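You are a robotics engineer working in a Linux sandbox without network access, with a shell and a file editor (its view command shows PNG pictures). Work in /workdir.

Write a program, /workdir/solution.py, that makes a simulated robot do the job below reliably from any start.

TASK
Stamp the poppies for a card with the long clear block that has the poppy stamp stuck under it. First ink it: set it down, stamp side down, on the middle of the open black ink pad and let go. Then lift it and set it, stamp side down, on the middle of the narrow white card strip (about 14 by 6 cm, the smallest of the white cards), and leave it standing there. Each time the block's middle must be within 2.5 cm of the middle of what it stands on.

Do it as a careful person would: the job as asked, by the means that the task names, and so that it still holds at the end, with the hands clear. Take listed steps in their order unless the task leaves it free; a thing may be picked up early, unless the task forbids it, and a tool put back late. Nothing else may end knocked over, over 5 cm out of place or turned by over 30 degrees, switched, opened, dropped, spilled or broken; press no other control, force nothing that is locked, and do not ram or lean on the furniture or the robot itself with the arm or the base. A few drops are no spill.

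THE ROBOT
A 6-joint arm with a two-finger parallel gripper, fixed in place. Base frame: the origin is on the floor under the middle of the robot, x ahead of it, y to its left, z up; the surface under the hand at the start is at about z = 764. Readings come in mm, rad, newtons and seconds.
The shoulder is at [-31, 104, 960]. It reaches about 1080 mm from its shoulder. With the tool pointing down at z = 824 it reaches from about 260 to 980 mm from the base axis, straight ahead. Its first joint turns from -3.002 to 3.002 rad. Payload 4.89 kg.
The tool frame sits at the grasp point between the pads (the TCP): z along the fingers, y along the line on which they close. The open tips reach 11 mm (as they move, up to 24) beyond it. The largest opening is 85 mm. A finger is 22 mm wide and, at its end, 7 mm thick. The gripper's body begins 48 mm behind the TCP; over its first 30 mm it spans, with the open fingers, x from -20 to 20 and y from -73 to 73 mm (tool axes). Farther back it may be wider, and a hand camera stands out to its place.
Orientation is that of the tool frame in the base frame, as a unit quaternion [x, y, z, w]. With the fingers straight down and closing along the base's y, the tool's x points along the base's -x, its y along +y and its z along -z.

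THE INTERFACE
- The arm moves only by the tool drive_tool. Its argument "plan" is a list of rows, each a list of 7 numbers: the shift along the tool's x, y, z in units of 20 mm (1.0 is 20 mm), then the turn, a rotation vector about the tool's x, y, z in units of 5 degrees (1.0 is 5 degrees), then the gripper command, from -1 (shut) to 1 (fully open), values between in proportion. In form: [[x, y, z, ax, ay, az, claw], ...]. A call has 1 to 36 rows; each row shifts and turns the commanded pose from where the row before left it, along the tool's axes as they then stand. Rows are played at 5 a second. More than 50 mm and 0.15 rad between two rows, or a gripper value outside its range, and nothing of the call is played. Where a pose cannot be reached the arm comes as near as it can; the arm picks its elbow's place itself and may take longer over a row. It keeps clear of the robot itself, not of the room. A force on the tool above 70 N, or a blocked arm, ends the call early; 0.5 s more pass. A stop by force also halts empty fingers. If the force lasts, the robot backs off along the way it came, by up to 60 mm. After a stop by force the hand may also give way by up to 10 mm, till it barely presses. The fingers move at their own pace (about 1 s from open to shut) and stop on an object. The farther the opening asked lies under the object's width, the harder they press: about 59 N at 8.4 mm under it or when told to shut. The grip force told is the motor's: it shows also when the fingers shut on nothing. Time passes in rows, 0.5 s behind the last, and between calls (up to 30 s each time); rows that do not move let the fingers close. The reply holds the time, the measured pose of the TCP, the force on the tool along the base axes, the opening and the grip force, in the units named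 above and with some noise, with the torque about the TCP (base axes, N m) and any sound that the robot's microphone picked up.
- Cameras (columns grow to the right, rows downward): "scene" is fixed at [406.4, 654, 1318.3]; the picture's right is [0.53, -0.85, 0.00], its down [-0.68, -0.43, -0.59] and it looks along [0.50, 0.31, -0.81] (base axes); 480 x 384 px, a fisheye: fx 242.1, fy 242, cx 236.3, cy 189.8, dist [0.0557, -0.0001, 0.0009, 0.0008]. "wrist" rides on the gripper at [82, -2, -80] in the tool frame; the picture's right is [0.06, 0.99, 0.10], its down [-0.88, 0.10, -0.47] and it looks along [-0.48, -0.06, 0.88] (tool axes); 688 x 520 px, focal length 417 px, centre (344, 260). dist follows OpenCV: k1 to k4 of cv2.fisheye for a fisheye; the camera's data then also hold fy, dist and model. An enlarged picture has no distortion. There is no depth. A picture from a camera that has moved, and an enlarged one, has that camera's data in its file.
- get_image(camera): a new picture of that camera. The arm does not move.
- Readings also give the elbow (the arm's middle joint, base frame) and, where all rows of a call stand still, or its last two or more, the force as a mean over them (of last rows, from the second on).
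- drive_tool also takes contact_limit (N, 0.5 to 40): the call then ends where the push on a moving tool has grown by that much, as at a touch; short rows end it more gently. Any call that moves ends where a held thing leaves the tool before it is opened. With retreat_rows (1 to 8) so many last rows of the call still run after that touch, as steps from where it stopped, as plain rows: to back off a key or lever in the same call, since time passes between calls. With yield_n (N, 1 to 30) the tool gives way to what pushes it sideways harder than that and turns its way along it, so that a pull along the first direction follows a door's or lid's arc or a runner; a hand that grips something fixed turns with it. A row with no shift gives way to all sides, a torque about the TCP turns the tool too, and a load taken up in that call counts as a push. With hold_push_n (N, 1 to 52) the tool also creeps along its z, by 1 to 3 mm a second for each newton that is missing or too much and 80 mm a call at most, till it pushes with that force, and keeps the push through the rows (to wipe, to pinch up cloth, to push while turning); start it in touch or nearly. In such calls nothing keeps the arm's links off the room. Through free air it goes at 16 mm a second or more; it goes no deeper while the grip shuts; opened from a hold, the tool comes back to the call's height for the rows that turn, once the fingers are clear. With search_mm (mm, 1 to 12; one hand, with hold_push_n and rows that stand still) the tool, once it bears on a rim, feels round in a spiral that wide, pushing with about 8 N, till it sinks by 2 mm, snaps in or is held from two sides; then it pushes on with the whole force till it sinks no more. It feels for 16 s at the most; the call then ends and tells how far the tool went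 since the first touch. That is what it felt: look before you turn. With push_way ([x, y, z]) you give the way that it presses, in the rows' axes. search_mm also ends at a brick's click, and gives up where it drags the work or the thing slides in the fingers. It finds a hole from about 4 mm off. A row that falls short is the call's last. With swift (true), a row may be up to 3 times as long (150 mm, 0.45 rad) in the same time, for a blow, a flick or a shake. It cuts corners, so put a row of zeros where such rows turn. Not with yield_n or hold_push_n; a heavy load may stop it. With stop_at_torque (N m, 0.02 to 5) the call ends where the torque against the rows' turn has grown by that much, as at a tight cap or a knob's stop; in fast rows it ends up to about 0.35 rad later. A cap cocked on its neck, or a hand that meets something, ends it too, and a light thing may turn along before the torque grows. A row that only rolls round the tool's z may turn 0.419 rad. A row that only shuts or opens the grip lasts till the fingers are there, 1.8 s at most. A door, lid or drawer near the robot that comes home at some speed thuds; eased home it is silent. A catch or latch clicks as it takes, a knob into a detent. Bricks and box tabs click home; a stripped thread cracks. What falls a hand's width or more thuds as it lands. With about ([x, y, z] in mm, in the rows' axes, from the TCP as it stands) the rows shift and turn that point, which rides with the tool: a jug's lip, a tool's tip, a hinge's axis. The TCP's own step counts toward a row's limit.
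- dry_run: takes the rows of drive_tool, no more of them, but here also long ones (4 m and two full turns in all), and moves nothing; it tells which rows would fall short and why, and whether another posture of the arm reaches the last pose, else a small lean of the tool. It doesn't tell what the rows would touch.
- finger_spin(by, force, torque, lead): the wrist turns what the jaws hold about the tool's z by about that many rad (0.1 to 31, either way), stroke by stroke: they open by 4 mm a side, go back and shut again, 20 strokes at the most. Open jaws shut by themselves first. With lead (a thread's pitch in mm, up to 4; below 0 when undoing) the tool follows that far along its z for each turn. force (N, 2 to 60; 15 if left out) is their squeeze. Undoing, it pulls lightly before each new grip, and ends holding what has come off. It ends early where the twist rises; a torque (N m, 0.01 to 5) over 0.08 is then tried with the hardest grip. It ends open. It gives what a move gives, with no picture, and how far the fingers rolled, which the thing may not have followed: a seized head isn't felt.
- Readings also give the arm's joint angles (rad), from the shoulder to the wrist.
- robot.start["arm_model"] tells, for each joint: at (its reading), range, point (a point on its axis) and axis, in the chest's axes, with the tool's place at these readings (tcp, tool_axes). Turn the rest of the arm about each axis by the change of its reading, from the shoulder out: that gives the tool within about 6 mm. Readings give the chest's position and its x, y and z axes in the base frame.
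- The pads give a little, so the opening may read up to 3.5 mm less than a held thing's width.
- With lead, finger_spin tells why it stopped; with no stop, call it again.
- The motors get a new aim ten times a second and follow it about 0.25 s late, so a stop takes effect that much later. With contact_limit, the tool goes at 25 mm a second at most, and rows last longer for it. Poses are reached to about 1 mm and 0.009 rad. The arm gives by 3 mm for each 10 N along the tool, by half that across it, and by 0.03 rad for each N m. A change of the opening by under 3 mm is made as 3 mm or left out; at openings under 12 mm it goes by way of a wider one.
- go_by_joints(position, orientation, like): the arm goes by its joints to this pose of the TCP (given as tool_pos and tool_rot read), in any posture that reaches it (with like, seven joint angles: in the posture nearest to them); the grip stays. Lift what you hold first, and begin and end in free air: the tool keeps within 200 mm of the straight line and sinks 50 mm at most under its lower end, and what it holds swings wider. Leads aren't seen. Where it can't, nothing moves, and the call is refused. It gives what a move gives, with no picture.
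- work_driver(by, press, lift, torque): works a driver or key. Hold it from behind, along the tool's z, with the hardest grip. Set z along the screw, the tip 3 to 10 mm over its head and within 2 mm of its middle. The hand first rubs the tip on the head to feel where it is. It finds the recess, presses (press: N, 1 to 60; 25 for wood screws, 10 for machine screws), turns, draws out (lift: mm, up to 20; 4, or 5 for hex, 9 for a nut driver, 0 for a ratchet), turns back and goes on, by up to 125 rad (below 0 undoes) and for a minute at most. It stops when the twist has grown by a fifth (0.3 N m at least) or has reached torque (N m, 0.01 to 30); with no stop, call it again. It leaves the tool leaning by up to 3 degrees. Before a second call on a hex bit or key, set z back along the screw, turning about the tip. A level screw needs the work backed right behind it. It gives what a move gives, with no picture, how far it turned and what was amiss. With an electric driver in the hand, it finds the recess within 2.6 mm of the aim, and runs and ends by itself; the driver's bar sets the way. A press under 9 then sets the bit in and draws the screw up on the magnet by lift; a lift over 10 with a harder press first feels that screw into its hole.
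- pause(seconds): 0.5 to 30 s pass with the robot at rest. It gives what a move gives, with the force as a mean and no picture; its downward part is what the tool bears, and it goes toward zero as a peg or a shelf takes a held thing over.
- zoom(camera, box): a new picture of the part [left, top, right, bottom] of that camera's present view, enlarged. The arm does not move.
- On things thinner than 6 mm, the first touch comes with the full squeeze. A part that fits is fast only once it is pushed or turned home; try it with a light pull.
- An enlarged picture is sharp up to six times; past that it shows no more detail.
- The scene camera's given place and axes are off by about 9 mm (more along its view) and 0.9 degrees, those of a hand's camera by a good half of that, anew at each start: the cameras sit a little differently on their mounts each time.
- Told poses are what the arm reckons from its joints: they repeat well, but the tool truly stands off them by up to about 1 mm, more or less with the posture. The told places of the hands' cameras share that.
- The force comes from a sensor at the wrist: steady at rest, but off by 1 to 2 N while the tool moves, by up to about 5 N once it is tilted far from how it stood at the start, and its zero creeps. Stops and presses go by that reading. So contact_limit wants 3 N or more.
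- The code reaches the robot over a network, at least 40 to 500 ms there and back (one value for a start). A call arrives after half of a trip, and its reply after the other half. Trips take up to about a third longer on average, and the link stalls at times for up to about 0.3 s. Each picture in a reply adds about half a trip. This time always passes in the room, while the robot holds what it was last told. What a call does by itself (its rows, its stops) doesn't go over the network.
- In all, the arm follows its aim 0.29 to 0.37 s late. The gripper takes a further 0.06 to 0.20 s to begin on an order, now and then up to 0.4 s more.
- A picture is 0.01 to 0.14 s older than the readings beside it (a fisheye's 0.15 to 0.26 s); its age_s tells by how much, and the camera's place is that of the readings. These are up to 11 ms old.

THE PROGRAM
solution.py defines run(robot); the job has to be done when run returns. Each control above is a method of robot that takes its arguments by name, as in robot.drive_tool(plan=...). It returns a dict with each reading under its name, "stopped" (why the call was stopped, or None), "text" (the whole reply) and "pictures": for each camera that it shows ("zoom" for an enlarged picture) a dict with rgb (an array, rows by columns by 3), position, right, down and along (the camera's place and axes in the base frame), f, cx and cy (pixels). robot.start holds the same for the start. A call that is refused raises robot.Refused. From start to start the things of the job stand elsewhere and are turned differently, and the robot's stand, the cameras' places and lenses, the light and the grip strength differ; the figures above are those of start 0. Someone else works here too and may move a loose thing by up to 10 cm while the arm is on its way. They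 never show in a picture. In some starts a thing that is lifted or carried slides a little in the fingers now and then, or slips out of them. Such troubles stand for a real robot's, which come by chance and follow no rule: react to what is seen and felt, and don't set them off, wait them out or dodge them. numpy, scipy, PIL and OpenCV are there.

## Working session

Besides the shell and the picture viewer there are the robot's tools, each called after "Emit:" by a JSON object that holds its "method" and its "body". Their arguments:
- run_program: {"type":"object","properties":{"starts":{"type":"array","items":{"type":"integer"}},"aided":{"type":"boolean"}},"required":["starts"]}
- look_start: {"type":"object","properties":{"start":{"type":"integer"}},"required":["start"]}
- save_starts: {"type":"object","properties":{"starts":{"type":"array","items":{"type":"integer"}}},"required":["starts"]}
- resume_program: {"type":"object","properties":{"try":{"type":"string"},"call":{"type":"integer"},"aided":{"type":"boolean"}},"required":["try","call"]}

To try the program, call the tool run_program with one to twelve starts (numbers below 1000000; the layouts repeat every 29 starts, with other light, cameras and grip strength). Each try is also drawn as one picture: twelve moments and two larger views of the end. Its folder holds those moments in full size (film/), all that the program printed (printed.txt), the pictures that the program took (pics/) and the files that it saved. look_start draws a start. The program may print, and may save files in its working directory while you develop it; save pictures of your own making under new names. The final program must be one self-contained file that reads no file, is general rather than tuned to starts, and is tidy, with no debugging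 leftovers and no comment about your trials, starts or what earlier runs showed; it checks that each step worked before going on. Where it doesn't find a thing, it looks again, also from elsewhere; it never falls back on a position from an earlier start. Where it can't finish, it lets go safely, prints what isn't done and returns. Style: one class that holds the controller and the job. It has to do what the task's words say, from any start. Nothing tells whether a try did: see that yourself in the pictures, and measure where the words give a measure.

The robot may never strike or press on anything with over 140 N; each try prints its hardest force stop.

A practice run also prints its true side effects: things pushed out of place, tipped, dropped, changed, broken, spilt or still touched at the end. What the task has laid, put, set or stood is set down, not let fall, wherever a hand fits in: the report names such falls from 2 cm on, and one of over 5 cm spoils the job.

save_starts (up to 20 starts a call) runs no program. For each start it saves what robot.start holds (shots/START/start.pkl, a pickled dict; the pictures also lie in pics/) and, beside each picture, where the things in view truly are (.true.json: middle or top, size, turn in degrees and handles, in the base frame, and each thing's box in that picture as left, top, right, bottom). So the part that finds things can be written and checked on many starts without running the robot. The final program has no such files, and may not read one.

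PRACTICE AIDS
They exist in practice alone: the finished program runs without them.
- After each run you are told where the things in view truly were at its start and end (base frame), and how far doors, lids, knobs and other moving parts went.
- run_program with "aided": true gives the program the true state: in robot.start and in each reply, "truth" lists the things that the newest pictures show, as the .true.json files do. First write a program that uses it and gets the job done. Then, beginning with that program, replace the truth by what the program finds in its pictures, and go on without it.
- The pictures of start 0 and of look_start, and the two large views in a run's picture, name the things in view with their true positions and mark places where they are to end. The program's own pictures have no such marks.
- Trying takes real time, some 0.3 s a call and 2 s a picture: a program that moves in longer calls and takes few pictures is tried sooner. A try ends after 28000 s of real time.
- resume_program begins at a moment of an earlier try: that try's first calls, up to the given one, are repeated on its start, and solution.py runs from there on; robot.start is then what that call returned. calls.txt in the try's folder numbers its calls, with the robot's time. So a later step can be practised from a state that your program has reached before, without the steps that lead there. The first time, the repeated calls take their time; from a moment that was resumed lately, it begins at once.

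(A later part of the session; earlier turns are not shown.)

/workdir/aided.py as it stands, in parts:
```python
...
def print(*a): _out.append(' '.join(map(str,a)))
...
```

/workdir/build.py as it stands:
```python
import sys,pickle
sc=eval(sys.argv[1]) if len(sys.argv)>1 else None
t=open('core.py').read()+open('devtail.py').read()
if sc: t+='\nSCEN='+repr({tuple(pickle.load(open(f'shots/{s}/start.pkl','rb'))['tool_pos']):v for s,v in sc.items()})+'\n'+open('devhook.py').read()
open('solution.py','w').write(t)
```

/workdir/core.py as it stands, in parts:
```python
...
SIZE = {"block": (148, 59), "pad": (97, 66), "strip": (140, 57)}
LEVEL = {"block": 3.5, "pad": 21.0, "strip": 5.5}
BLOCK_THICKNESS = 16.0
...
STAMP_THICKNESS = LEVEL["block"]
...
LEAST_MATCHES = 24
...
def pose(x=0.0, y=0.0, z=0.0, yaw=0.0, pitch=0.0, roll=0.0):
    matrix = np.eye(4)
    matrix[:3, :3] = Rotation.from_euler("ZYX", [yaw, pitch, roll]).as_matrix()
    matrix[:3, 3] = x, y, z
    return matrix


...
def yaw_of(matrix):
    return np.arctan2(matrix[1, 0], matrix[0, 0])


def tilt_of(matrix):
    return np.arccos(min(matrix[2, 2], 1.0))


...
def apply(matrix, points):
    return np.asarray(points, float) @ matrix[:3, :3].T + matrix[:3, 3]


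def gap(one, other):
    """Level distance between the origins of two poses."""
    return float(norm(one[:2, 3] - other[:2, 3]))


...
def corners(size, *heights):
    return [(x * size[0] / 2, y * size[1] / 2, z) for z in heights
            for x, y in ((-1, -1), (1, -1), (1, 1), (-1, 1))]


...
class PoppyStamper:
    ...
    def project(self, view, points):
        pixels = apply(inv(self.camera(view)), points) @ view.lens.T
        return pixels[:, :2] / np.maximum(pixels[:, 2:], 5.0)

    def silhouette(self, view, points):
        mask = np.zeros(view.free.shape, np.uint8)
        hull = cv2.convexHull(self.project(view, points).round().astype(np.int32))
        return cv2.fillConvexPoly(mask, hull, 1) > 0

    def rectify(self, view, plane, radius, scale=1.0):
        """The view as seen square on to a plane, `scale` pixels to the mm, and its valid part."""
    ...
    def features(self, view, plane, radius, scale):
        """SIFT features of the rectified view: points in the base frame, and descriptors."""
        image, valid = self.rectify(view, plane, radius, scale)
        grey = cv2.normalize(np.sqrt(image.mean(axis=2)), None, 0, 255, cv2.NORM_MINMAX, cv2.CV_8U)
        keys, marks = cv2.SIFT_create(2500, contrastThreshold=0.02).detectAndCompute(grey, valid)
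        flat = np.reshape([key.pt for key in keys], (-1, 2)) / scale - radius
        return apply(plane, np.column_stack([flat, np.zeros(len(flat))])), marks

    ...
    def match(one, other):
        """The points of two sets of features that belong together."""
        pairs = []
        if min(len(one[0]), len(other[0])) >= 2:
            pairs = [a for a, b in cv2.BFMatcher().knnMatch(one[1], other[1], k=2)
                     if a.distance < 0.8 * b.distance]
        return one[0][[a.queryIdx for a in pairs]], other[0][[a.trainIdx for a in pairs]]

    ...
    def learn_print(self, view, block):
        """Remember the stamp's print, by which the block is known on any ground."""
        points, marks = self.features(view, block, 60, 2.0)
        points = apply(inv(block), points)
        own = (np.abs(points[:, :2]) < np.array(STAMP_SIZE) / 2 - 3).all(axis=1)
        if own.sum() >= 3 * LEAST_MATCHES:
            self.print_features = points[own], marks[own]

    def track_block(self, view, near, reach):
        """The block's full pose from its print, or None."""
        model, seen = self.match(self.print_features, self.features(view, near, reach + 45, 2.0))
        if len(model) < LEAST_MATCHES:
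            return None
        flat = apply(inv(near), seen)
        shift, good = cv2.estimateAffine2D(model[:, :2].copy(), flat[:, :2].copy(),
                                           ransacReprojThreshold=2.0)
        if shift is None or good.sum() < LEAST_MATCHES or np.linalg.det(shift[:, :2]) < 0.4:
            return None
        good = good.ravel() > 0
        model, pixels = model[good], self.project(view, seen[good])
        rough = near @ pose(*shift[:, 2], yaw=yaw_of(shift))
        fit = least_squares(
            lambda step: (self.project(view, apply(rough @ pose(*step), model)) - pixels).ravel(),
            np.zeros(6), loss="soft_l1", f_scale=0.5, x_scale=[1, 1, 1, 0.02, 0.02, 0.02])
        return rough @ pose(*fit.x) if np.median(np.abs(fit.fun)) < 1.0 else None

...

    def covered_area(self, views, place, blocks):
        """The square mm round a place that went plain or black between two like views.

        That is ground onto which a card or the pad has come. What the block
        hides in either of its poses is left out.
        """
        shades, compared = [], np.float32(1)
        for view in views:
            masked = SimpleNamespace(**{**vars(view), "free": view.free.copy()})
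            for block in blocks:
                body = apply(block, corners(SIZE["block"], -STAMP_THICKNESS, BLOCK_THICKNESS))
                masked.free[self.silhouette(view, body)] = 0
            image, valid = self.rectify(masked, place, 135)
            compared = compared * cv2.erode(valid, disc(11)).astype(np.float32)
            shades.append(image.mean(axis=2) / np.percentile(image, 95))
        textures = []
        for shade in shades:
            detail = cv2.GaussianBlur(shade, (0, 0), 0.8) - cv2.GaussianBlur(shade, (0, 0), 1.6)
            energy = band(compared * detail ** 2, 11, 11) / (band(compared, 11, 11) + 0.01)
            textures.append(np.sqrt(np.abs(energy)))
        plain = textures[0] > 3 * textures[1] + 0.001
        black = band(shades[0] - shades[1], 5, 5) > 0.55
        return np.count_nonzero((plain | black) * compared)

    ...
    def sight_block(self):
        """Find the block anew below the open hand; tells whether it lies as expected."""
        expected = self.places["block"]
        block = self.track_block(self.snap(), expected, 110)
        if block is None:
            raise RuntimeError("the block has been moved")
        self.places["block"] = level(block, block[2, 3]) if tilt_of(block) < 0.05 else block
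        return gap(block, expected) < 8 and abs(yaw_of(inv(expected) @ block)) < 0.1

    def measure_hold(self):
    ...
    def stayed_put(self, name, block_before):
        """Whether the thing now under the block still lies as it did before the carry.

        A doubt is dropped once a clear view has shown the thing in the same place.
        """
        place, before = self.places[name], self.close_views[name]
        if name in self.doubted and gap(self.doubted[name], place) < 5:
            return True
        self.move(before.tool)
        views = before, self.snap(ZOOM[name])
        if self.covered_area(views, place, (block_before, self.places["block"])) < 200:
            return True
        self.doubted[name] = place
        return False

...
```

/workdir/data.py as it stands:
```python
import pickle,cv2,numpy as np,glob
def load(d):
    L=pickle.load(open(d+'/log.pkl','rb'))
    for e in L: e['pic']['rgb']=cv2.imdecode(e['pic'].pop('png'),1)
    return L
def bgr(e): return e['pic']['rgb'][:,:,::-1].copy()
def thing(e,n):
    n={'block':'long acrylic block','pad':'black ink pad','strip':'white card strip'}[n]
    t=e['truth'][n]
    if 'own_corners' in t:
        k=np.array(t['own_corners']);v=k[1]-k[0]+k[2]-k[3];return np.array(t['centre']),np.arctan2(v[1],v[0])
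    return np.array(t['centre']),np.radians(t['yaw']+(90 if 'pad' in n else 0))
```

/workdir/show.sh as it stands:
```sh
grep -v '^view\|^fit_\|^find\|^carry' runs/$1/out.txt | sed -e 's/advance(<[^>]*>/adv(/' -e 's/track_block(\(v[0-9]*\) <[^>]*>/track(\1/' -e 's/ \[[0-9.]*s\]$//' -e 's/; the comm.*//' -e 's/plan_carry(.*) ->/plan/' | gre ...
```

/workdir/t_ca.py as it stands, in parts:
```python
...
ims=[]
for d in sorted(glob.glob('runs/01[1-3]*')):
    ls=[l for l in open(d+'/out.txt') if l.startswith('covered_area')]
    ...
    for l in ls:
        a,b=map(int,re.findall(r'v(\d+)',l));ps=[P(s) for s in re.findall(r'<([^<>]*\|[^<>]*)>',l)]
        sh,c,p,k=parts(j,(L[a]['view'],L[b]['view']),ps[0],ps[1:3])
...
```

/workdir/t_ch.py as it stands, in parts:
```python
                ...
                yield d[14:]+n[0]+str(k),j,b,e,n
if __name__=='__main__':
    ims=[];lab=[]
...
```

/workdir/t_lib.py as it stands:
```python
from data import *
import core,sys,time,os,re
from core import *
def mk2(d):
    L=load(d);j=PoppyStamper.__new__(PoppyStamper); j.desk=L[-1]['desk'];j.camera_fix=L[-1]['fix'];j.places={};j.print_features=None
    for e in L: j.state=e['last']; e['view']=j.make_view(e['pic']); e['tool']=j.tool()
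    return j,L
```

View /workdir/view/m1.png

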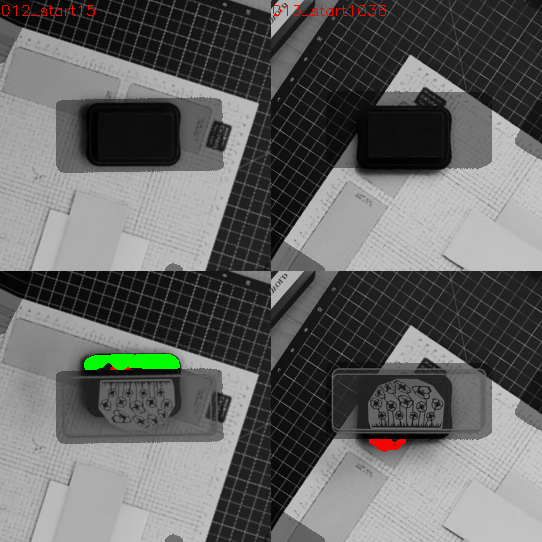

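```bash
cd /workdir && sh show.sh 013_start1031 | sed -n 5,200p | grep -v '^track' | cut -c1-170; grep '^view' runs/013_start1031/out.txt | sed -n 14,45p
```

```text
plan_hold(<730.1 408.5 766.2 | 139.0 0.0 -0.0> pad) -> <20.0 0.0 20.9 | 0.0 40.0 0.0>
set_fingers(73.00) -> None at <716.7 422.9 846.5 | 139.1 40.0 -0.2> F[-0.3, 1.7, 0.6] w73.3 g0.0 t97.6 
adv( 15) -> True at <714.6 422.0 816.7 | 139.1 40.0 -0.2> F[-0.4, 0.9, 0.9] w73.3 g0.1 t99.3 
adv( 5) -> True at <714.7 421.8 787.5 | 138.6 40.1 -0.2> F[-0.1, 0.5, 0.3] w73.3 g0.0 t101.7 
set_fingers(46.00) -> None at <714.7 421.9 787.7 | 138.5 40.0 -0.3> F[-0.1, 0.9, 0.7] w58.8 g37.9 t103.8 
measure_hold() -> None hold <20.2 0.0 21.6 | 0.0 40.4 0.0> block <729.8 408.7 765.9 | 138.7 -0.4 -0.2>
adv( 8) -> True at <715.3 421.2 835.6 | 138.6 39.9 -0.2> F[-0.3, 1.1, -1.8] w58.8 g37.7 t106.7 
measure_hold() -> None hold <19.9 0.0 21.6 | 0.0 40.1 0.0> block <730.3 408.2 814.0 | 138.7 -0.2 -0.2>
adv( 10) -> True at <714.3 421.8 834.9 | 139.1 40.3 0.5> F[0.2, 0.9, -1.5] w58.8 g38.0 t108.5 
adv( 10) -> True at <619.4 835.4 836.6 | -160.6 40.4 -0.6> F[1.5, -0.8, 1.2] w58.8 g38.2 t127.7 
measure_hold() -> None hold <20.1 0.0 21.5 | 0.0 40.1 0.0> block <638.4 842.4 815.3 | -160.2 0.4 -0.4>
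adv( 10) -> True at <619.5 837.1 835.1 | -159.6 40.1 0.2> F[1.4, -0.1, 1.4] w58.8 g37.5 t129.6 
adv( 4) -> True at <619.3 836.6 815.7 | -160.1 40.0 0.3> F[1.9, 0.1, 1.4] w58.8 g37.9 t132.1 
adv( 1.20) -> False at <619.8 835.6 809.7 | -160.1 40.1 0.2> F[2.6, -0.7, 5.4] w58.8 g37.7 t134.7 stopped in row 10: the force on the tool changed by 
measure_hold() -> None hold <20.1 0.0 21.6 | 0.0 40.2 0.0> block <638.6 842.3 788.0 | -160.2 -0.1 0.1>
set_fingers(73.00) -> None at <618.8 836.5 808.3 | -160.1 40.0 0.3> F[1.5, 0.1, 2.8] w73.3 g0.0 t137.0 
adv( 15) -> True at <618.9 836.4 863.3 | -160.1 40.0 0.3> F[1.6, 0.0, 2.4] w73.3 g0.1 t139.1 
stands_on(pad) -> True
covered_area((v12 v19) <638.0 843.1 783.7 | 0.0 0.0 0.0> (<730.1 408.5 766.2 | 139.0 0.0 -0.0> <637.7 842.5 788.3 | -160.6 -0.6 -0.1>)) -> 0
plan_hold(<637.7 842.5 788.3 | -160.6 -0.6 -0.1> strip) -> <0.0 0.0 20.9 | 0.0 40.0 0.0>
set_fingers(73.00) -> None at <638.6 842.6 869.1 | -160.7 39.5 -0.0> F[1.0, -0.6, 2.9] w73.3 g0.0 t159.1 
adv( 15) -> True at <637.9 843.2 838.0 | -160.4 40.1 0.3> F[1.1, -0.5, 3.6] w73.3 g0.0 t161.7 
adv( 5) -> True at <638.3 842.5 808.2 | -160.7 39.9 -0.2> F[1.0, 0.1, 3.5] w73.3 g0.0 t164.1 
set_fingers(46.00) -> None at <638.3 842.5 808.3 | -160.7 39.9 -0.2> F[1.2, 0.0, 3.5] w58.8 g37.0 t166.2 
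measure_hold() -> None hold <-0.1 0.0 21.6 | 0.0 40.0 0.0> block <638.2 842.5 786.7 | -160.6 -0.1 -0.2>
adv( 8) -> True at <638.1 842.0 835.1 | -160.7 39.9 -0.2> F[1.3, -0.3, 1.1] w58.8 g38.0 t168.7 
measure_hold() -> None hold <-0.1 0.0 21.3 | 0.0 40.1 0.0> block <637.9 842.0 813.8 | -160.6 -0.2 -0.2>
adv( 10) -> True at <638.1 842.1 835.5 | -160.4 40.1 0.3> F[1.1, -0.3, 0.8] w58.8 g38.1 t170.5 
adv( 10) -> False at <468.9 626.9 834.0 | 81.4 39.9 -0.4> F[-0.5, 1.0, -2.2] w46.4 g0.1 t182.5 stopped in row 28: the held thing left the tool
set_fingers(73.00) -> None at <469.2 626.7 834.1 | 81.3 39.9 -0.3> F[-0.7, 0.7, -2.1] w73.3 g0.0 t184.6 
adv( 15) -> True at <467.4 624.8 863.1 | 81.3 39.9 -0.3> F[-0.6, 0.7, -2.4] w73.3 g0.1 t186.2 
stands_on(pad 30.00) -> False
plan_hold(<470.6 629.6 769.3 | 86.7 -0.0 -0.3> pad) -> <0.0 0.0 20.9 | 0.0 40.0 0.0>
set_fingers(73.00) -> None at <470.6 629.1 851.0 | 86.5 40.0 -0.3> F[-0.7, 0.9, -1.9] w73.3 g0.1 t196.9 
adv( 15) -> True at <471.4 629.8 819.6 | 86.4 39.9 -0.2> F[-0.8, 0.8, -1.8] w73.3 g0.0 t199.2 
adv( 5) -> True at <470.1 629.7 790.1 | 86.8 40.1 -0.2> F[-0.8, 1.1, -2.1] w73.3 g0.0 t201.7 
set_fingers(46.00) -> None at <470.2 629.8 790.3 | 86.8 40.0 -0.3> F[-0.4, 1.8, -1.4] w59.2 g38.1 t203.6 
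measure_hold() -> None hold <-0.3 0.0 21.3 | 0.0 39.9 0.0> block <470.3 630.0 769.0 | 87.0 0.2 -0.2>
adv( 8) -> True at <470.4 629.6 834.1 | 86.8 40.1 -0.2> F[-1.2, 0.9, -4.7] w59.2 g38.1 t206.5 
measure_hold() -> None hold <-0.4 0.0 21.0 | 0.0 40.0 0.0> block <470.5 630.0 813.1 | 87.0 0.1 -0.2>
adv( 10) -> True at <470.6 629.5 834.6 | 87.2 39.8 0.3> F[-1.1, 0.7, -4.4] w59.2 g37.5 t208.3 
adv( 10) -> False at <634.2 837.0 833.5 | -154.1 39.6 0.7> F[1.1, -0.4, 3.6] w46.4 g0.0 t219.7 stopped in row 28: the held thing left the tool
set_fingers(73.00) -> None at <634.0 837.2 833.7 | -154.1 39.7 0.6> F[1.3, -0.2, 3.1] w73.3 g0.1 t221.7 
adv( 15) -> True at <634.3 837.5 862.9 | -154.1 39.7 0.6> F[1.4, -0.2, 2.8] w73.3 g0.1 t223.4 
plan_hold(<625.7 824.7 788.1 | -152.8 -0.1 -0.3> home) -> <0.0 0.0 21.3 | 0.0 30.0 0.0>
set_fingers(73.00) -> None at <625.5 823.7 870.3 | -152.9 29.8 0.0> F[1.4, -0.3, 2.6] w73.3 g0.0 t237.8 
adv( 15) -> True at <626.8 824.8 837.5 | -153.0 30.2 -0.1> F[1.3, -0.4, 2.9] w73.3 g0.0 t240.2 
adv( 5) -> True at <627.0 825.0 808.6 | -153.0 30.2 -0.1> F[1.4, -0.2, 3.1] w73.3 g0.0 t242.7 
set_fingers(46.00) -> None at <626.8 825.1 808.6 | -152.6 29.9 0.0> F[1.1, -0.4, 2.8] w59.2 g37.5 t244.7 
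measure_hold() -> None hold <-0.9 0.0 21.5 | 0.0 29.6 0.0> block <626.1 824.7 787.1 | -152.6 0.3 0.0>
adv( 8) -> True at <626.3 824.6 835.2 | -152.6 29.9 0.0> F[1.2, -0.2, 0.4] w59.2 g37.7 t247.2 
measure_hold() -> None hold <-0.6 0.0 21.3 | 0.0 29.7 0.0> block <625.8 824.3 813.9 | -152.6 0.2 0.0>
adv( 10) -> True at <626.6 824.7 834.6 | -152.6 29.9 0.0> F[1.0, 0.3, 0.5] w59.2 g37.7 t249.1 
adv( 10) -> False at <725.0 425.4 835.1 | 142.0 29.4 -0.1> F[-0.1, 0.5, 1.1] w46.4 g0.1 t267.1 stopped in row 6: the held thing left the tool
set_fingers(73.00) -> None at <725.2 425.4 835.3 | 141.9 29.4 0.0> F[-0.3, 0.7, 0.4] w73.3 g0.1 t268.9 
adv( 15) -> True at <725.1 425.4 862.5 | 141.9 29.4 0.0> F[-0.4, 0.6, 0.3] w73.3 g0.0 t270.6 
plan_hold(<721.6 442.3 766.1 | 145.9 0.0 0.0> pad) -> <20.0 0.0 20.9 | 0.0 40.0 0.0>
set_fingers(73.00) -> None at <705.0 453.2 846.9 | 146.0 40.0 0.1> F[-0.1, 1.1, 1.1] w73.3 g0.1 t285.4 
adv( 15) -> True at <704.5 453.8 817.7 | 146.0 40.0 0.1> F[0.0, 0.2, 0.9] w73.3 g0.1 t287.6 
adv( 5) -> True at <705.0 453.2 786.1 | 146.0 40.0 0.1> F[0.2, 0.9, 1.1] w73.3 g0.1 t290.3 
set_fingers(46.00) -> None at <704.9 453.2 786.2 | 146.0 40.0 0.1> F[0.1, 0.5, 1.6] w59.2 g37.8 t292.3 
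measure_hold() -> None hold <19.9 0.0 20.4 | 0.0 40.1 0.0> block <721.3 442.0 765.8 | 145.9 -0.0 0.1>
adv( 8) -> True at <705.0 453.0 833.7 | 146.0 40.1 0.3> F[0.0, 0.5, -1.1] w59.2 g37.5 t295.2 
measure_hold() -> None hold <20.0 0.0 20.1 | 0.0 40.6 0.0> block <721.3 441.8 813.4 | 145.9 -0.5 0.2>
adv( 10) -> True at <704.2 453.5 834.2 | 145.8 40.6 -0.2> F[0.3, 0.2, -1.0] w59.2 g38.4 t297.0 
adv( 10) -> True at <618.8 836.0 833.5 | -160.2 40.3 -0.2> F[1.7, -0.4, 1.4] w59.2 g37.7 t314.8 
measure_hold() -> None hold <19.6 0.0 20.2 | 0.0 40.2 0.0> block <637.3 842.8 813.3 | -160.1 0.1 -0.2>
adv( 10) -> True at <618.0 836.6 834.0 | -159.9 40.5 0.3> F[1.5, -0.3, 0.7] w59.2 g38.2 t316.6 
adv( 4) -> True at <617.0 836.6 813.1 | -160.0 40.3 -0.0> F[1.8, -0.1, 2.4] w59.2 g37.8 t319.1 
adv( 1.20) -> False at <617.4 836.9 807.2 | -160.0 40.3 -0.0> F[1.4, 0.0, 4.8] w59.2 g37.7 t321.7 stopped in row 9: the force on the tool changed by a
measure_hold() -> None hold <19.7 0.0 20.0 | 0.0 40.3 0.0> block <635.9 843.6 787.2 | -160.0 -0.1 -0.0>
set_fingers(73.00) -> None at <617.5 836.9 807.4 | -160.0 40.3 -0.0> F[1.2, -0.6, 3.9] w73.3 g0.1 t324.0 
adv( 15) -> True at <617.6 836.6 862.4 | -160.0 39.8 0.1> F[1.6, -0.2, 2.8] w73.3 g0.0 t326.0 
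stands_on(pad) -> True
covered_area((v34 v41) <636.0 843.0 783.7 | 0.0 0.0 0.0> (<721.6 442.3 766.1 | 145.9 0.0 0.0> <636.1 843.5 787.0 | -159.3 -0.3 0.5>)) -> 0
plan_hold(<636.1 843.5 787.0 | -159.3 -0.3 0.5> strip) -> <0.0 0.0 20.9 | 0.0 40.0 0.0>
set_fingers(73.00) -> None at <635.6 844.6 867.3 | -158.8 39.6 0.4> F[0.9, -0.8, 3.2] w73.3 g0.0 t345.3 
adv( 15) -> True at <636.2 842.5 837.9 | -159.4 40.3 0.2> F[1.5, -0.7, 3.2] w73.3 g0.1 t347.6 
adv( 5) -> True at <635.2 843.1 808.0 | -159.3 40.0 -0.4> F[1.2, -0.4, 3.5] w73.3 g0.1 t350.0 
set_fingers(46.00) -> None at <635.5 843.2 808.5 | -159.1 39.6 -0.1> F[1.5, 0.2, 4.8] w58.8 g37.6 t352.1 
measure_hold() -> None hold <0.2 0.0 21.5 | 0.0 39.6 0.0> block <635.7 843.3 787.0 | -159.0 -0.0 -0.0>
adv( 8) -> True at <635.7 843.6 834.6 | -159.1 39.5 -0.1> F[1.3, -0.4, 1.0] w58.8 g37.8 t354.5 
measure_hold() -> None hold <0.4 0.0 21.6 | 0.0 39.7 0.0> block <636.0 843.8 813.0 | -159.0 -0.2 -0.1>
adv( 10) -> True at <635.9 843.4 836.1 | -158.9 40.0 0.1> F[1.7, -0.2, 1.3] w58.8 g37.8 t356.4 
adv( 10) -> True at <538.2 775.4 835.0 | -48.7 39.7 0.0> F[1.5, -1.3, -1.2] w58.8 g37.9 t378.8 
measure_hold() -> None hold <-0.2 0.0 23.9 | 0.0 37.8 0.0> block <537.8 775.8 811.1 | -48.7 1.8 0.0>
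adv( 10) -> True at <537.7 775.0 837.3 | -48.5 38.0 0.2> F[1.6, -1.2, -1.9] w58.8 g37.4 t380.6 
adv( 4) -> True at <537.4 775.1 802.3 | -48.6 37.9 -0.3> F[1.4, -0.6, -1.0] w58.8 g38.0 t383.9 
adv( 1.20) -> False at <537.5 774.8 793.8 | -48.5 38.0 -0.4> F[0.6, -0.7, 1.6] w58.8 g37.5 t386.8 stopped in row 11: the force on the tool changed by 
measure_hold() -> None hold <-0.1 0.0 23.7 | 0.0 37.9 0.0> block <537.4 774.7 770.1 | -48.3 0.1 -0.3>
set_fingers(73.00) -> None at <537.7 774.8 793.4 | -48.5 38.0 -0.4> F[1.8, -0.3, 0.7] w73.3 g0.1 t389.1 
adv( 15) -> True at <537.2 774.9 863.0 | -48.5 38.0 -0.4> F[1.4, -0.8, 0.4] w73.3 g0.0 t391.3 
stands_on(strip) -> True
covered_area((v42 v49) <537.9 775.2 768.2 | 131.5 0.0 0.0> (<636.1 843.5 787.0 | -159.3 -0.3 0.5> <536.7 775.0 770.4 | -49.1 0.0 0.6>)) -> 0
view 13 attempt/stamp_on/carry/pick/sight_block/snap
view 14 attempt/stamp_on/carry/pick/measure_hold/snap
view 15 attempt/stamp_on/carry/convey/measure_hold/snap
view 16 attempt/stamp_on/carry/convey/measure_hold/snap
view 17 attempt/stamp_on/carry/set_down/measure_hold/snap
view 18 attempt/stamp_on/carry/find/inspect_block/snap
view 19 attempt/stamp_on/stayed_put/snap
view 20 attempt/stamp_on/find/inspect_target/snap
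view 21 attempt/stamp_on/carry/pick/sight_block/snap
view 22 attempt/stamp_on/carry/pick/measure_hold/snap
view 23 attempt/stamp_on/carry/convey/measure_hold/snap
view 24 attempt/recover/find/inspect_block/snap
view 25 attempt/stamp_on/find/inspect_target/snap
view 26 attempt/stamp_on/carry/pick/sight_block/snap
view 27 attempt/stamp_on/carry/pick/measure_hold/snap
view 28 attempt/stamp_on/carry/convey/measure_hold/snap
view 29 attempt/recover/find/inspect_block/snap
view 30 attempt/carry/pick/sight_block/snap
view 31 attempt/carry/pick/measure_hold/snap
view 32 attempt/carry/convey/measure_hold/snap
view 33 attempt/recover/find/inspect_block/snap
view 34 attempt/stamp_on/find/inspect_target/snap
view 35 attempt/stamp_on/carry/pick/sight_block/snap
view 36 attempt/stamp_on/carry/pick/measure_hold/snap
view 37 attempt/stamp_on/carry/convey/measure_hold/snap
view 38 attempt/stamp_on/carry/convey/measure_hold/snap
view 39 attempt/stamp_on/carry/set_down/measure_hold/snap
view 40 attempt/stamp_on/carry/find/inspect_block/snap
view 41 attempt/stamp_on/stayed_put/snap
view 42 attempt/stamp_on/find/inspect_target/snap
view 43 attempt/stamp_on/carry/pick/sight_block/snap
view 44 attempt/stamp_on/carry/pick/measure_hold/snap
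```

```bash
cd /workdir && python - <<'E'
s=open('core.py').read()
old=s[s.index('    def covered_area('):s.index('            image, valid = self.rectify(masked, place, 135)')]
new='''    def covered_area(self, views, name, blocks):
        """The square mm round the pad or the strip that went plain or black between two views.

        That is ground onto which the thing has come. Its own place is left out,
        and so is what the block hides in either of its poses.
        """
        place = self.places[name]
        bodies = [apply(place, corners(SIZE[name], 0, -LEVEL[name]))]
        for block in blocks:
            bodies.append(apply(block, corners(SIZE["block"], -STAMP_THICKNESS, BLOCK_THICKNESS)))
        shades, compared = [], np.float32(1)
        for view in views:
            masked = SimpleNamespace(**{**vars(view), "free": view.free.copy()})
            for body in bodies:
                masked.free[self.silhouette(view, body)] = 0
'''
s=s.replace(old,new)
old='self.covered_area(views, place, (block_before'
assert old in s
s=s.replace(old,'self.covered_area(views, name, (block_before')
open('core.py','w').write(s)
E
cat > t_ca2.py <<'E'
from t_lib import *
def P(s):
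    a=[float(x) for x in s.replace('|',' ').split()];return pose(*a[:3],*np.radians(a[3:]))
for d in sorted(glob.glob('runs/01[1-3]*')):
    ls=[l for l in open(d+'/out.txt') if l.startswith('covered_area') or l.startswith('changed')]
    if not ls: continue
    j,L=mk2(d);o=d[5:]
    for l in ls:
        a,b=map(int,re.findall(r'v(\d+)',l));ps=[P(s) for s in re.findall(r'<([^<>]*\|[^<>]*)>',l)]
        n='pad' if ps[0][2,3]-j.desk>12 else 'strip';j.places[n]=ps[0]
        o+=f" {n} {j.covered_area((L[a]['view'],L[b]['view']),n,ps[1:3])}"
    print(o)
E
python t_ca2.py; awk 'length>100' core.py; cat devhook.py
```

```text
011_start14 pad 0 strip 0
011_start15 pad 0 strip 1406 pad 0 strip 0
011_start18 pad 0 strip 777 pad 0 strip 0
011_start20 pad 0 strip 0
012_start15 pad 1133 pad 0 strip 0
012_start17 pad 0 strip 0
012_start20 pad 0 strip 0
012_start9 pad 0 strip 0
013_start1015 pad 0 strip 0
013_start1016 pad 0 strip 0
013_start1018 pad 0 strip 0
013_start1019 pad 0 strip 0
013_start1023 pad 0 strip 0
013_start1031 pad 0 pad 0 strip 0
013_start1036 pad 0 strip 0
013_start1037 pad 0 strip 0
013_start1038 pad 0 strip 0
013_start1039 pad 0 strip 0
013_start1040 pad 0 strip 0
013_start1042 pad 0 strip 0

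# ---- development: staged disturbances
_carry, _convey = PoppyStamper.carry, PoppyStamper.convey
_done = set()
def _scen(self, kind):
    key = min(SCEN, key=lambda k: norm(np.subtract(k, self.robot.start['tool_pos'])))
    if norm(np.subtract(key, self.robot.start['tool_pos'])) > 2: return None
    for i, s in enumerate(SCEN[key]):
        if i in _done: continue
        if s[0] == kind: _done.add(i); _out.append(f'STAGED {s}'); return s[1:]
        return None
def carry(self, name):
    if name == 'pad' and (s := _scen(self, 'block')):
        self.places['block'] = self.places['block'] @ pose(s[0], s[1], 0, np.radians(s[2]))
    if name == 'pad' and (s := _scen(self, 'pad')):
        P = self.places['pad']; f = min((0, np.pi), key=lambda f: abs(self.posture(P @ pose(yaw=f) @ TOOL_DOWN)[2]))
        g = lambda x, y, z: P @ pose(x, y, z + 2, f) @ TOOL_DOWN
        self.set_fingers(85); self.move(g(0, 0, 60)); self.move(g(0, 0, 0), 10); self.set_fingers(62); self.advance(g(0, 0, 2), 5)
        self.advance(g(*s, 2), 6); self.set_fingers(85); self.advance(g(*s, 90), 15)
    if name == 'strip' and (s := _scen(self, 'strip')):
        P = self.places['strip']; P = P if P[0, 0] > 0 else P @ pose(yaw=np.pi)
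        g = lambda x, y, z: P @ pose(x, y, z + 24, np.pi / 2, -0.2) @ TOOL_DOWN
        self.set_fingers(30); self.move(g(0, 0, 60)); self.move(g(0, 0, 6), 10); self.advance(g(0, 0, -6), 1, contact_limit=3)
        z = self.tool()[2, 3] - P[2, 3] - 24
        self.advance(g(*s, z), 5); self.move(g(*s, 80), 15); self.set_fingers(73)
    _carry(self, name)
def convey(self, goal):
    if (s := _scen(self, 'drop')):
        P = self.places[s[0]]
        g = min((P @ pose(s[1], s[2], 0, np.radians(s[3]) + f) for f in (0, np.pi)), key=lambda g: abs(self.posture(g @ self.hold)[2]))
        _convey(self, g); self.set_fingers(73); raise RuntimeError('staged drop')
    _convey(self, goal)
PoppyStamper.carry, PoppyStamper.convey = carry, convey
```

```bash
cd /workdir && sh show.sh 012_start17 | sed -n 5,60p | cut -c1-170; grep '^view' runs/012_start17/out.txt | sed -n 14,24p
```

```text
plan_hold(<732.4 254.4 760.6 | 135.5 0.1 -0.0> pad) -> <0.0 0.0 18.4 | 180.0 0.0 0.0>
track(v13 110) -> <732.2 254.6 760.9 | 135.5 -0.3 0.1>
set_fingers(73.00) -> None at <732.6 254.2 838.8 | -44.7 -0.0 -0.1> F[-0.3, 0.3, -0.2] w73.3 g0.1 t88.9 
adv( 15) -> True at <732.3 255.1 809.2 | -44.7 -0.0 -0.1> F[0.0, 0.3, 0.2] w73.3 g0.0 t90.5 
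adv( 5) -> True at <732.1 254.0 779.3 | -44.7 -0.0 -0.1> F[0.0, 0.3, 0.6] w73.3 g0.0 t92.9 
set_fingers(46.00) -> None at <732.1 254.2 779.7 | -44.2 0.5 0.3> F[0.3, 1.7, 0.8] w59.2 g47.6 t94.9 
track(v14 40) -> <732.0 254.6 760.7 | 135.5 -0.1 0.1>
measure_hold() -> None hold <-0.3 0.0 19.0 | -180.0 0.4 0.0> block <731.9 254.5 760.7 | 135.8 -0.1 -0.3>
STAGED ('drop', 'pad', 0, 27, 0)
adv( 8) -> True at <731.8 253.8 826.5 | -44.2 0.4 0.2> F[-0.2, 0.4, -2.0] w59.2 g48.3 t97.7 
track(v15 40) -> <731.8 253.8 807.4 | 135.4 0.0 0.3>
measure_hold() -> None hold <-0.0 0.0 19.1 | -180.0 0.4 0.0> block <731.8 253.9 807.4 | 135.8 -0.0 -0.2>
adv( 10) -> True at <731.7 253.9 827.9 | -44.2 0.4 0.2> F[-0.2, 0.2, -1.8] w59.2 g47.6 t99.5 
adv( 10) -> True at <500.6 464.5 825.5 | -55.5 0.1 -0.2> F[0.3, -0.2, -1.8] w59.2 g47.4 t113.2 
track(v16 40) -> <500.6 464.9 806.6 | 124.1 0.2 0.7>
measure_hold() -> None hold <-0.4 0.0 18.9 | -180.0 0.4 0.0> block <500.3 464.7 806.6 | 124.5 0.2 0.2>
adv( 10) -> True at <500.8 464.7 826.9 | -55.5 0.5 -0.0> F[0.3, 0.2, -2.1] w59.2 g47.9 t115.0 
set_fingers(73) -> None at <500.7 464.7 826.9 | -55.5 0.5 -0.0> F[0.3, 0.2, -0.6] w73.3 g0.1 t116.8 
set_fingers(73) -> None at <500.7 464.7 826.9 | -55.5 0.5 -0.0> F[0.3, 0.2, -0.6] w73.3 g0.1 t116.8 
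adv( 15) -> True at <500.6 464.5 857.5 | -55.5 0.5 -0.0> F[-0.1, 0.3, -0.5] w73.3 g0.0 t118.6 
track(v17 140) -> <499.9 464.6 777.1 | 126.5 -5.5 3.0>
plan_hold(<499.9 464.6 777.1 | 126.5 -5.5 3.0> home) -> <0.0 0.0 24.4 | 180.0 0.0 0.0>
track(v18 110) -> None
set_fingers(73) -> None at <503.1 463.0 860.6 | -53.5 5.1 -3.4> F[-0.2, -0.4, 0.3] w73.3 g0.0 t128.7 
track(v19 140) -> <500.2 464.7 776.2 | 126.5 -5.9 2.9>
plan_hold(<500.2 464.7 776.2 | 126.5 -5.9 2.9> home) -> <0.0 0.0 25.4 | 180.0 0.0 0.0>
track(v20 110) -> <499.3 464.4 777.7 | 124.8 0.5 -37.1>
set_fingers(73.00) -> None at <503.0 464.8 861.5 | -53.4 6.3 -2.9> F[0.1, -0.3, 0.5] w73.3 g0.1 t139.1 
adv( 15) -> True at <472.0 445.8 821.8 | -55.5 -0.6 36.9> F[0.8, -0.2, 0.5] w73.3 g0.0 t142.4 
adv( 5) -> True at <486.4 455.5 798.9 | -55.0 -0.9 37.3> F[0.9, -0.9, 0.0] w73.3 g0.0 t144.8 
set_fingers(46.00) -> None at <486.3 455.5 798.9 | -55.0 -0.8 37.2> F[0.0, -1.5, 0.2] w59.2 g48.4 t146.8 
track(v21 40) -> <499.8 464.6 777.6 | 124.8 0.1 -36.7>
measure_hold() -> None hold <0.2 0.0 26.8 | -180.0 -0.4 0.0> block <499.7 464.6 777.6 | 125.3 0.4 -37.2>
adv( 8) -> True at <486.8 455.7 828.5 | -55.0 -0.7 37.3> F[0.7, -0.7, -2.6] w59.2 g47.9 t149.2 
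track(v22 40) -> <500.3 464.9 807.4 | 124.9 0.1 -36.7>
measure_hold() -> None hold <0.1 0.0 26.7 | -180.0 -0.5 0.0> block <500.1 464.8 807.3 | 125.2 0.3 -37.3>
adv( 10) -> True at <499.8 464.6 835.9 | -54.7 -0.4 0.1> F[-0.2, 0.0, -2.1] w59.2 g48.1 t152.2 
adv( 10) -> True at <732.3 253.8 833.4 | -44.6 -0.5 0.1> F[-0.7, 0.6, -2.2] w59.2 g47.9 t165.9 
track(v23 40) -> <732.6 253.8 806.5 | 134.9 -0.1 0.6>
measure_hold() -> None hold <0.3 0.0 26.9 | -180.0 -0.6 0.0> block <732.5 253.7 806.5 | 135.4 -0.1 -0.1>
adv( 10) -> True at <732.2 254.8 835.3 | -44.6 -0.5 0.1> F[-0.5, 0.3, -2.2] w59.2 g47.7 t167.7 
adv( 4) -> True at <733.0 254.9 793.7 | -44.6 -0.5 0.1> F[-0.3, -0.2, -1.4] w59.2 g48.1 t171.1 
adv( 1.20) -> False at <732.4 254.5 788.1 | -44.7 -0.5 -0.5> F[-0.5, 0.1, -0.2] w59.2 g47.5 t173.4 stopped in row 8: the force on the tool changed by 
track(v24 40) -> <732.5 254.3 761.3 | 134.9 -0.0 1.1>
measure_hold() -> None hold <0.2 0.0 26.8 | -180.0 -0.5 0.0> block <732.3 254.2 761.3 | 135.3 -0.0 0.5>
set_fingers(73.00) -> None at <732.5 254.5 788.1 | -44.7 -0.6 -0.5> F[-0.4, 0.2, 0.0] w73.3 g0.1 t175.4 
adv( 15) -> True at <731.8 254.6 857.8 | -44.7 -0.5 -0.5> F[-0.4, -0.2, -0.8] w73.3 g0.2 t177.6 
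track(v25 140) -> <732.9 254.5 760.3 | 134.9 0.2 0.1>
plan_hold(<732.9 254.5 760.3 | 134.9 0.2 0.1> pad) -> <0.0 0.0 18.4 | 180.0 0.0 0.0>
track(v27 110) -> <732.3 254.4 760.8 | 134.8 -0.2 0.3>
set_fingers(73.00) -> None at <732.3 254.1 838.2 | -45.2 -0.4 -0.3> F[-0.2, 0.6, 0.3] w73.3 g0.0 t189.6 
adv( 15) -> True at <732.2 254.1 809.1 | -45.2 0.1 -0.0> F[-0.2, 0.0, 0.6] w73.3 g0.0 t191.7 
adv( 5) -> True at <732.7 254.5 779.2 | -45.2 0.1 -0.1> F[-0.3, 0.1, 0.2] w73.3 g0.0 t194.1 
set_fingers(46.00) -> None at <732.5 254.3 779.5 | -45.0 0.1 -0.1> F[-0.8, -0.9, 0.8] w58.9 g47.6 t196.1 
track(v28 40) -> <732.7 254.5 760.4 | 134.9 0.0 0.3>
measure_hold() -> None hold <-0.1 0.0 19.1 | -180.0 0.1 0.0> block <732.4 254.3 760.4 | 135.0 0.0 0.1>
view 13 attempt/stamp_on/carry/carry/pick/sight_block/snap
view 14 attempt/stamp_on/carry/carry/pick/measure_hold/snap
view 15 attempt/stamp_on/carry/carry/convey/convey/measure_hold/snap
view 16 attempt/stamp_on/carry/carry/convey/convey/measure_hold/snap
view 17 attempt/recover/find/inspect_block/snap
view 18 attempt/carry/carry/pick/sight_block/snap
view 19 attempt/recover/find/inspect_block/snap
view 20 attempt/carry/carry/pick/sight_block/snap
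view 21 attempt/carry/carry/pick/measure_hold/snap
view 22 attempt/carry/carry/convey/convey/measure_hold/snap
view 23 attempt/carry/carry/convey/convey/measure_hold/snap
```

```bash
cd /workdir && cat > t_amb.py <<'E'
from t_lib import *
from multiprocessing import Pool
cv2.setNumThreads(1)
def P(s):
    a=[float(x) for x in s.replace('|',' ').split()];return pose(*a[:3],*np.radians(a[3:]))
def track(self, view, near, reach):
    model, seen = self.match(self.print_features, self.features(view, near, reach + 45, 2.0))
    if len(model) < LEAST_MATCHES: return len(model),[]
    flat = apply(inv(near), seen)
    shift, good = cv2.estimateAffine2D(model[:, :2].copy(), flat[:, :2].copy(), ransacReprojThreshold=2.0)
    if shift is None or good.sum() < LEAST_MATCHES or np.linalg.det(shift[:, :2]) < 0.4: return good.sum(),[]
    good = good.ravel() > 0
    model, pixels = model[good], self.project(view, seen[good])
    rough = near @ pose(*shift[:, 2], yaw=yaw_of(shift))
    o=[]
    for roll in (0,-0.6,0.6):
        fit = least_squares(lambda step: (self.project(view, apply(rough @ pose(*step), model)) - pixels).ravel(),
            [0,0,0,0,0,roll], loss="soft_l1", f_scale=0.5, x_scale=[1, 1, 1, 0.02, 0.02, 0.02])
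        o.append((round(fit.cost,1),round(np.degrees(tilt_of(rough@pose(*fit.x))))))
    return good.sum(),o
def one(d):
    T=open(d+'/out.txt').read().split('\n');j,L=mk2(d);out=[]
    for l in T:
        if not l.startswith('track_block'): continue
        v=L[int(re.search(r'v(\d+)',l)[1])]['view'];near=P(re.search(r'<([^<>]*\|[^<>]*)>',l)[1]);reach=int(re.search(r'> (\d+)\)',l)[1])
        if j.print_features is None: j.learn_print(v,near);continue
        n,o=track(j,v,near,reach)
        if not o: out.append(f'{l[12:16]}NONE{n}');continue
        alt=[c for c,t in o[1:] if abs(t-o[0][1])>3]
        if alt: out.append(f'{reach}:{min(alt)/max(o[0][0],.1):.1f}'+(str(o) if min(alt)<1.3*o[0][0] else ''))
    return d[5:]+' '+' '.join(out)
if __name__=='__main__':
    with Pool(4) as p: print('\n'.join(p.map(one,sorted(glob.glob('runs/01[0-3]*')))))
E
python t_amb.py 2>&1 | sed 's/np.float64//g'
```

```text
010_start10 140:4.3 140:3.1 140:2.4 140:3.6 140:3.9 140:2.8 140:3.8 140:2.8 140:5.2 140:2.6 140:3.2 140:3.4 140:3.1 140:3.6 140:2.3 140:3.5 140:3.9
010_start12 140:4.2 140:3.1 140:2.7 140:1.8 140:3.0 140:2.0 140:2.3 140:2.7 140:2.5 140:2.4
010_start14 140:3.5 140:5.6 140:3.7 140:2.9 140:4.7 140:2.6 140:3.4 140:3.5 140:2.7
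010_start17 140:4.4 140:3.6 140:1.8 140:2.0 140:2.6 140:1.9 140:3.0 140:2.4 140:2.3 140:1.9 140:2.1 140:2.2 140:2.1
010_start19 140:3.1 140:3.0 140:3.0 140:3.5 140:2.0 140:2.2 140:2.4 140:2.6 140:3.3 140:2.1
010_start7 140:2.3 140:3.2
010_start9 140:3.9 140:2.5 140:3.8 140:2.3 140:2.5 140:3.9 140:2.5
011_start14 140:4.4 140:3.9
011_start15 140:4.5 140:2.3 140:2.7 140:5.5 140:3.1
011_start18 140:5.1 140:4.0 140:4.3 140:2.5 140:3.0 140:4.6 140:2.4
011_start20 140:2.7 140:2.5
012_start15 140:5.8 140:2.8 140:4.5 140:3.1
012_start17 140:0.4[((18.3), 6), ((6.8), 38), ((18.3), 6)] v18 NONE16 140:0.5[((19.1), 6), ((9.2), 38), ((19.1), 6)] v20 NONE23 140:2.5 140:2.0 140:2.4
012_start20 140:2.4 140:2.1 140:2.0 140:2.8
012_start9 140:2.6 140:4.3 140:3.3
013_start1015 140:3.1
013_start1016 140:3.1
013_start1018 140:1.8
013_start1019 140:2.2
013_start1023 140:2.3 140:2.5
013_start1031 140:3.1 140:4.5
013_start1036 140:3.5 140:4.6 140:3.3 140:3.4 140:2.9
013_start1037 140:2.4 140:1.9
013_start1038 140:2.9
013_start1039 140:2.2 140:2.3
013_start1040 140:2.4 140:2.8
013_start1042 140:3.2
```

```bash
cd /workdir && python - <<'E'
s=open('core.py').read()
old='''        fit = least_squares(
            lambda step: (self.project(view, apply(rough @ pose(*step), model)) - pixels).ravel(),
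            np.zeros(6), loss="soft_l1", f_scale=0.5, x_scale=[1, 1, 1, 0.02, 0.02, 0.02])
'''
new='''
        def misses(step):
            return (self.project(view, apply(rough @ pose(*step), model)) - pixels).ravel()

        # A flat print looks nearly alike at two tilts, so the fit starts from several.
        fits = [least_squares(misses, [0, 0, 0, 0, 0, roll], loss="soft_l1", f_scale=0.5,
                              x_scale=[1, 1, 1, 0.02, 0.02, 0.02]) for roll in (0, -0.6, 0.6)]
        fit = min(fits, key=lambda fit: fit.cost)
'''
assert old in s; s=s.replace(old,new)
old='''        return gap(block, expected) < 8 and abs(yaw_of(inv(expected) @ block)) < 0.1
'''
new='''        turn = Rotation.from_matrix((inv(expected) @ block)[:3, :3]).magnitude()
        return gap(block, expected) < 8 and turn < 0.1
'''
assert old in s; s=s.replace(old,new)
open('core.py','w').write(s)
E
awk 'length>100' core.py
python build.py "{17:[('drop','pad',0,27,0)], 2:[('drop','pad',0,-30,0)], 6:[('drop','pad',60,0,0)], 28:[('drop','pad',20,34,25)]}"
```

```text
(no output)
```

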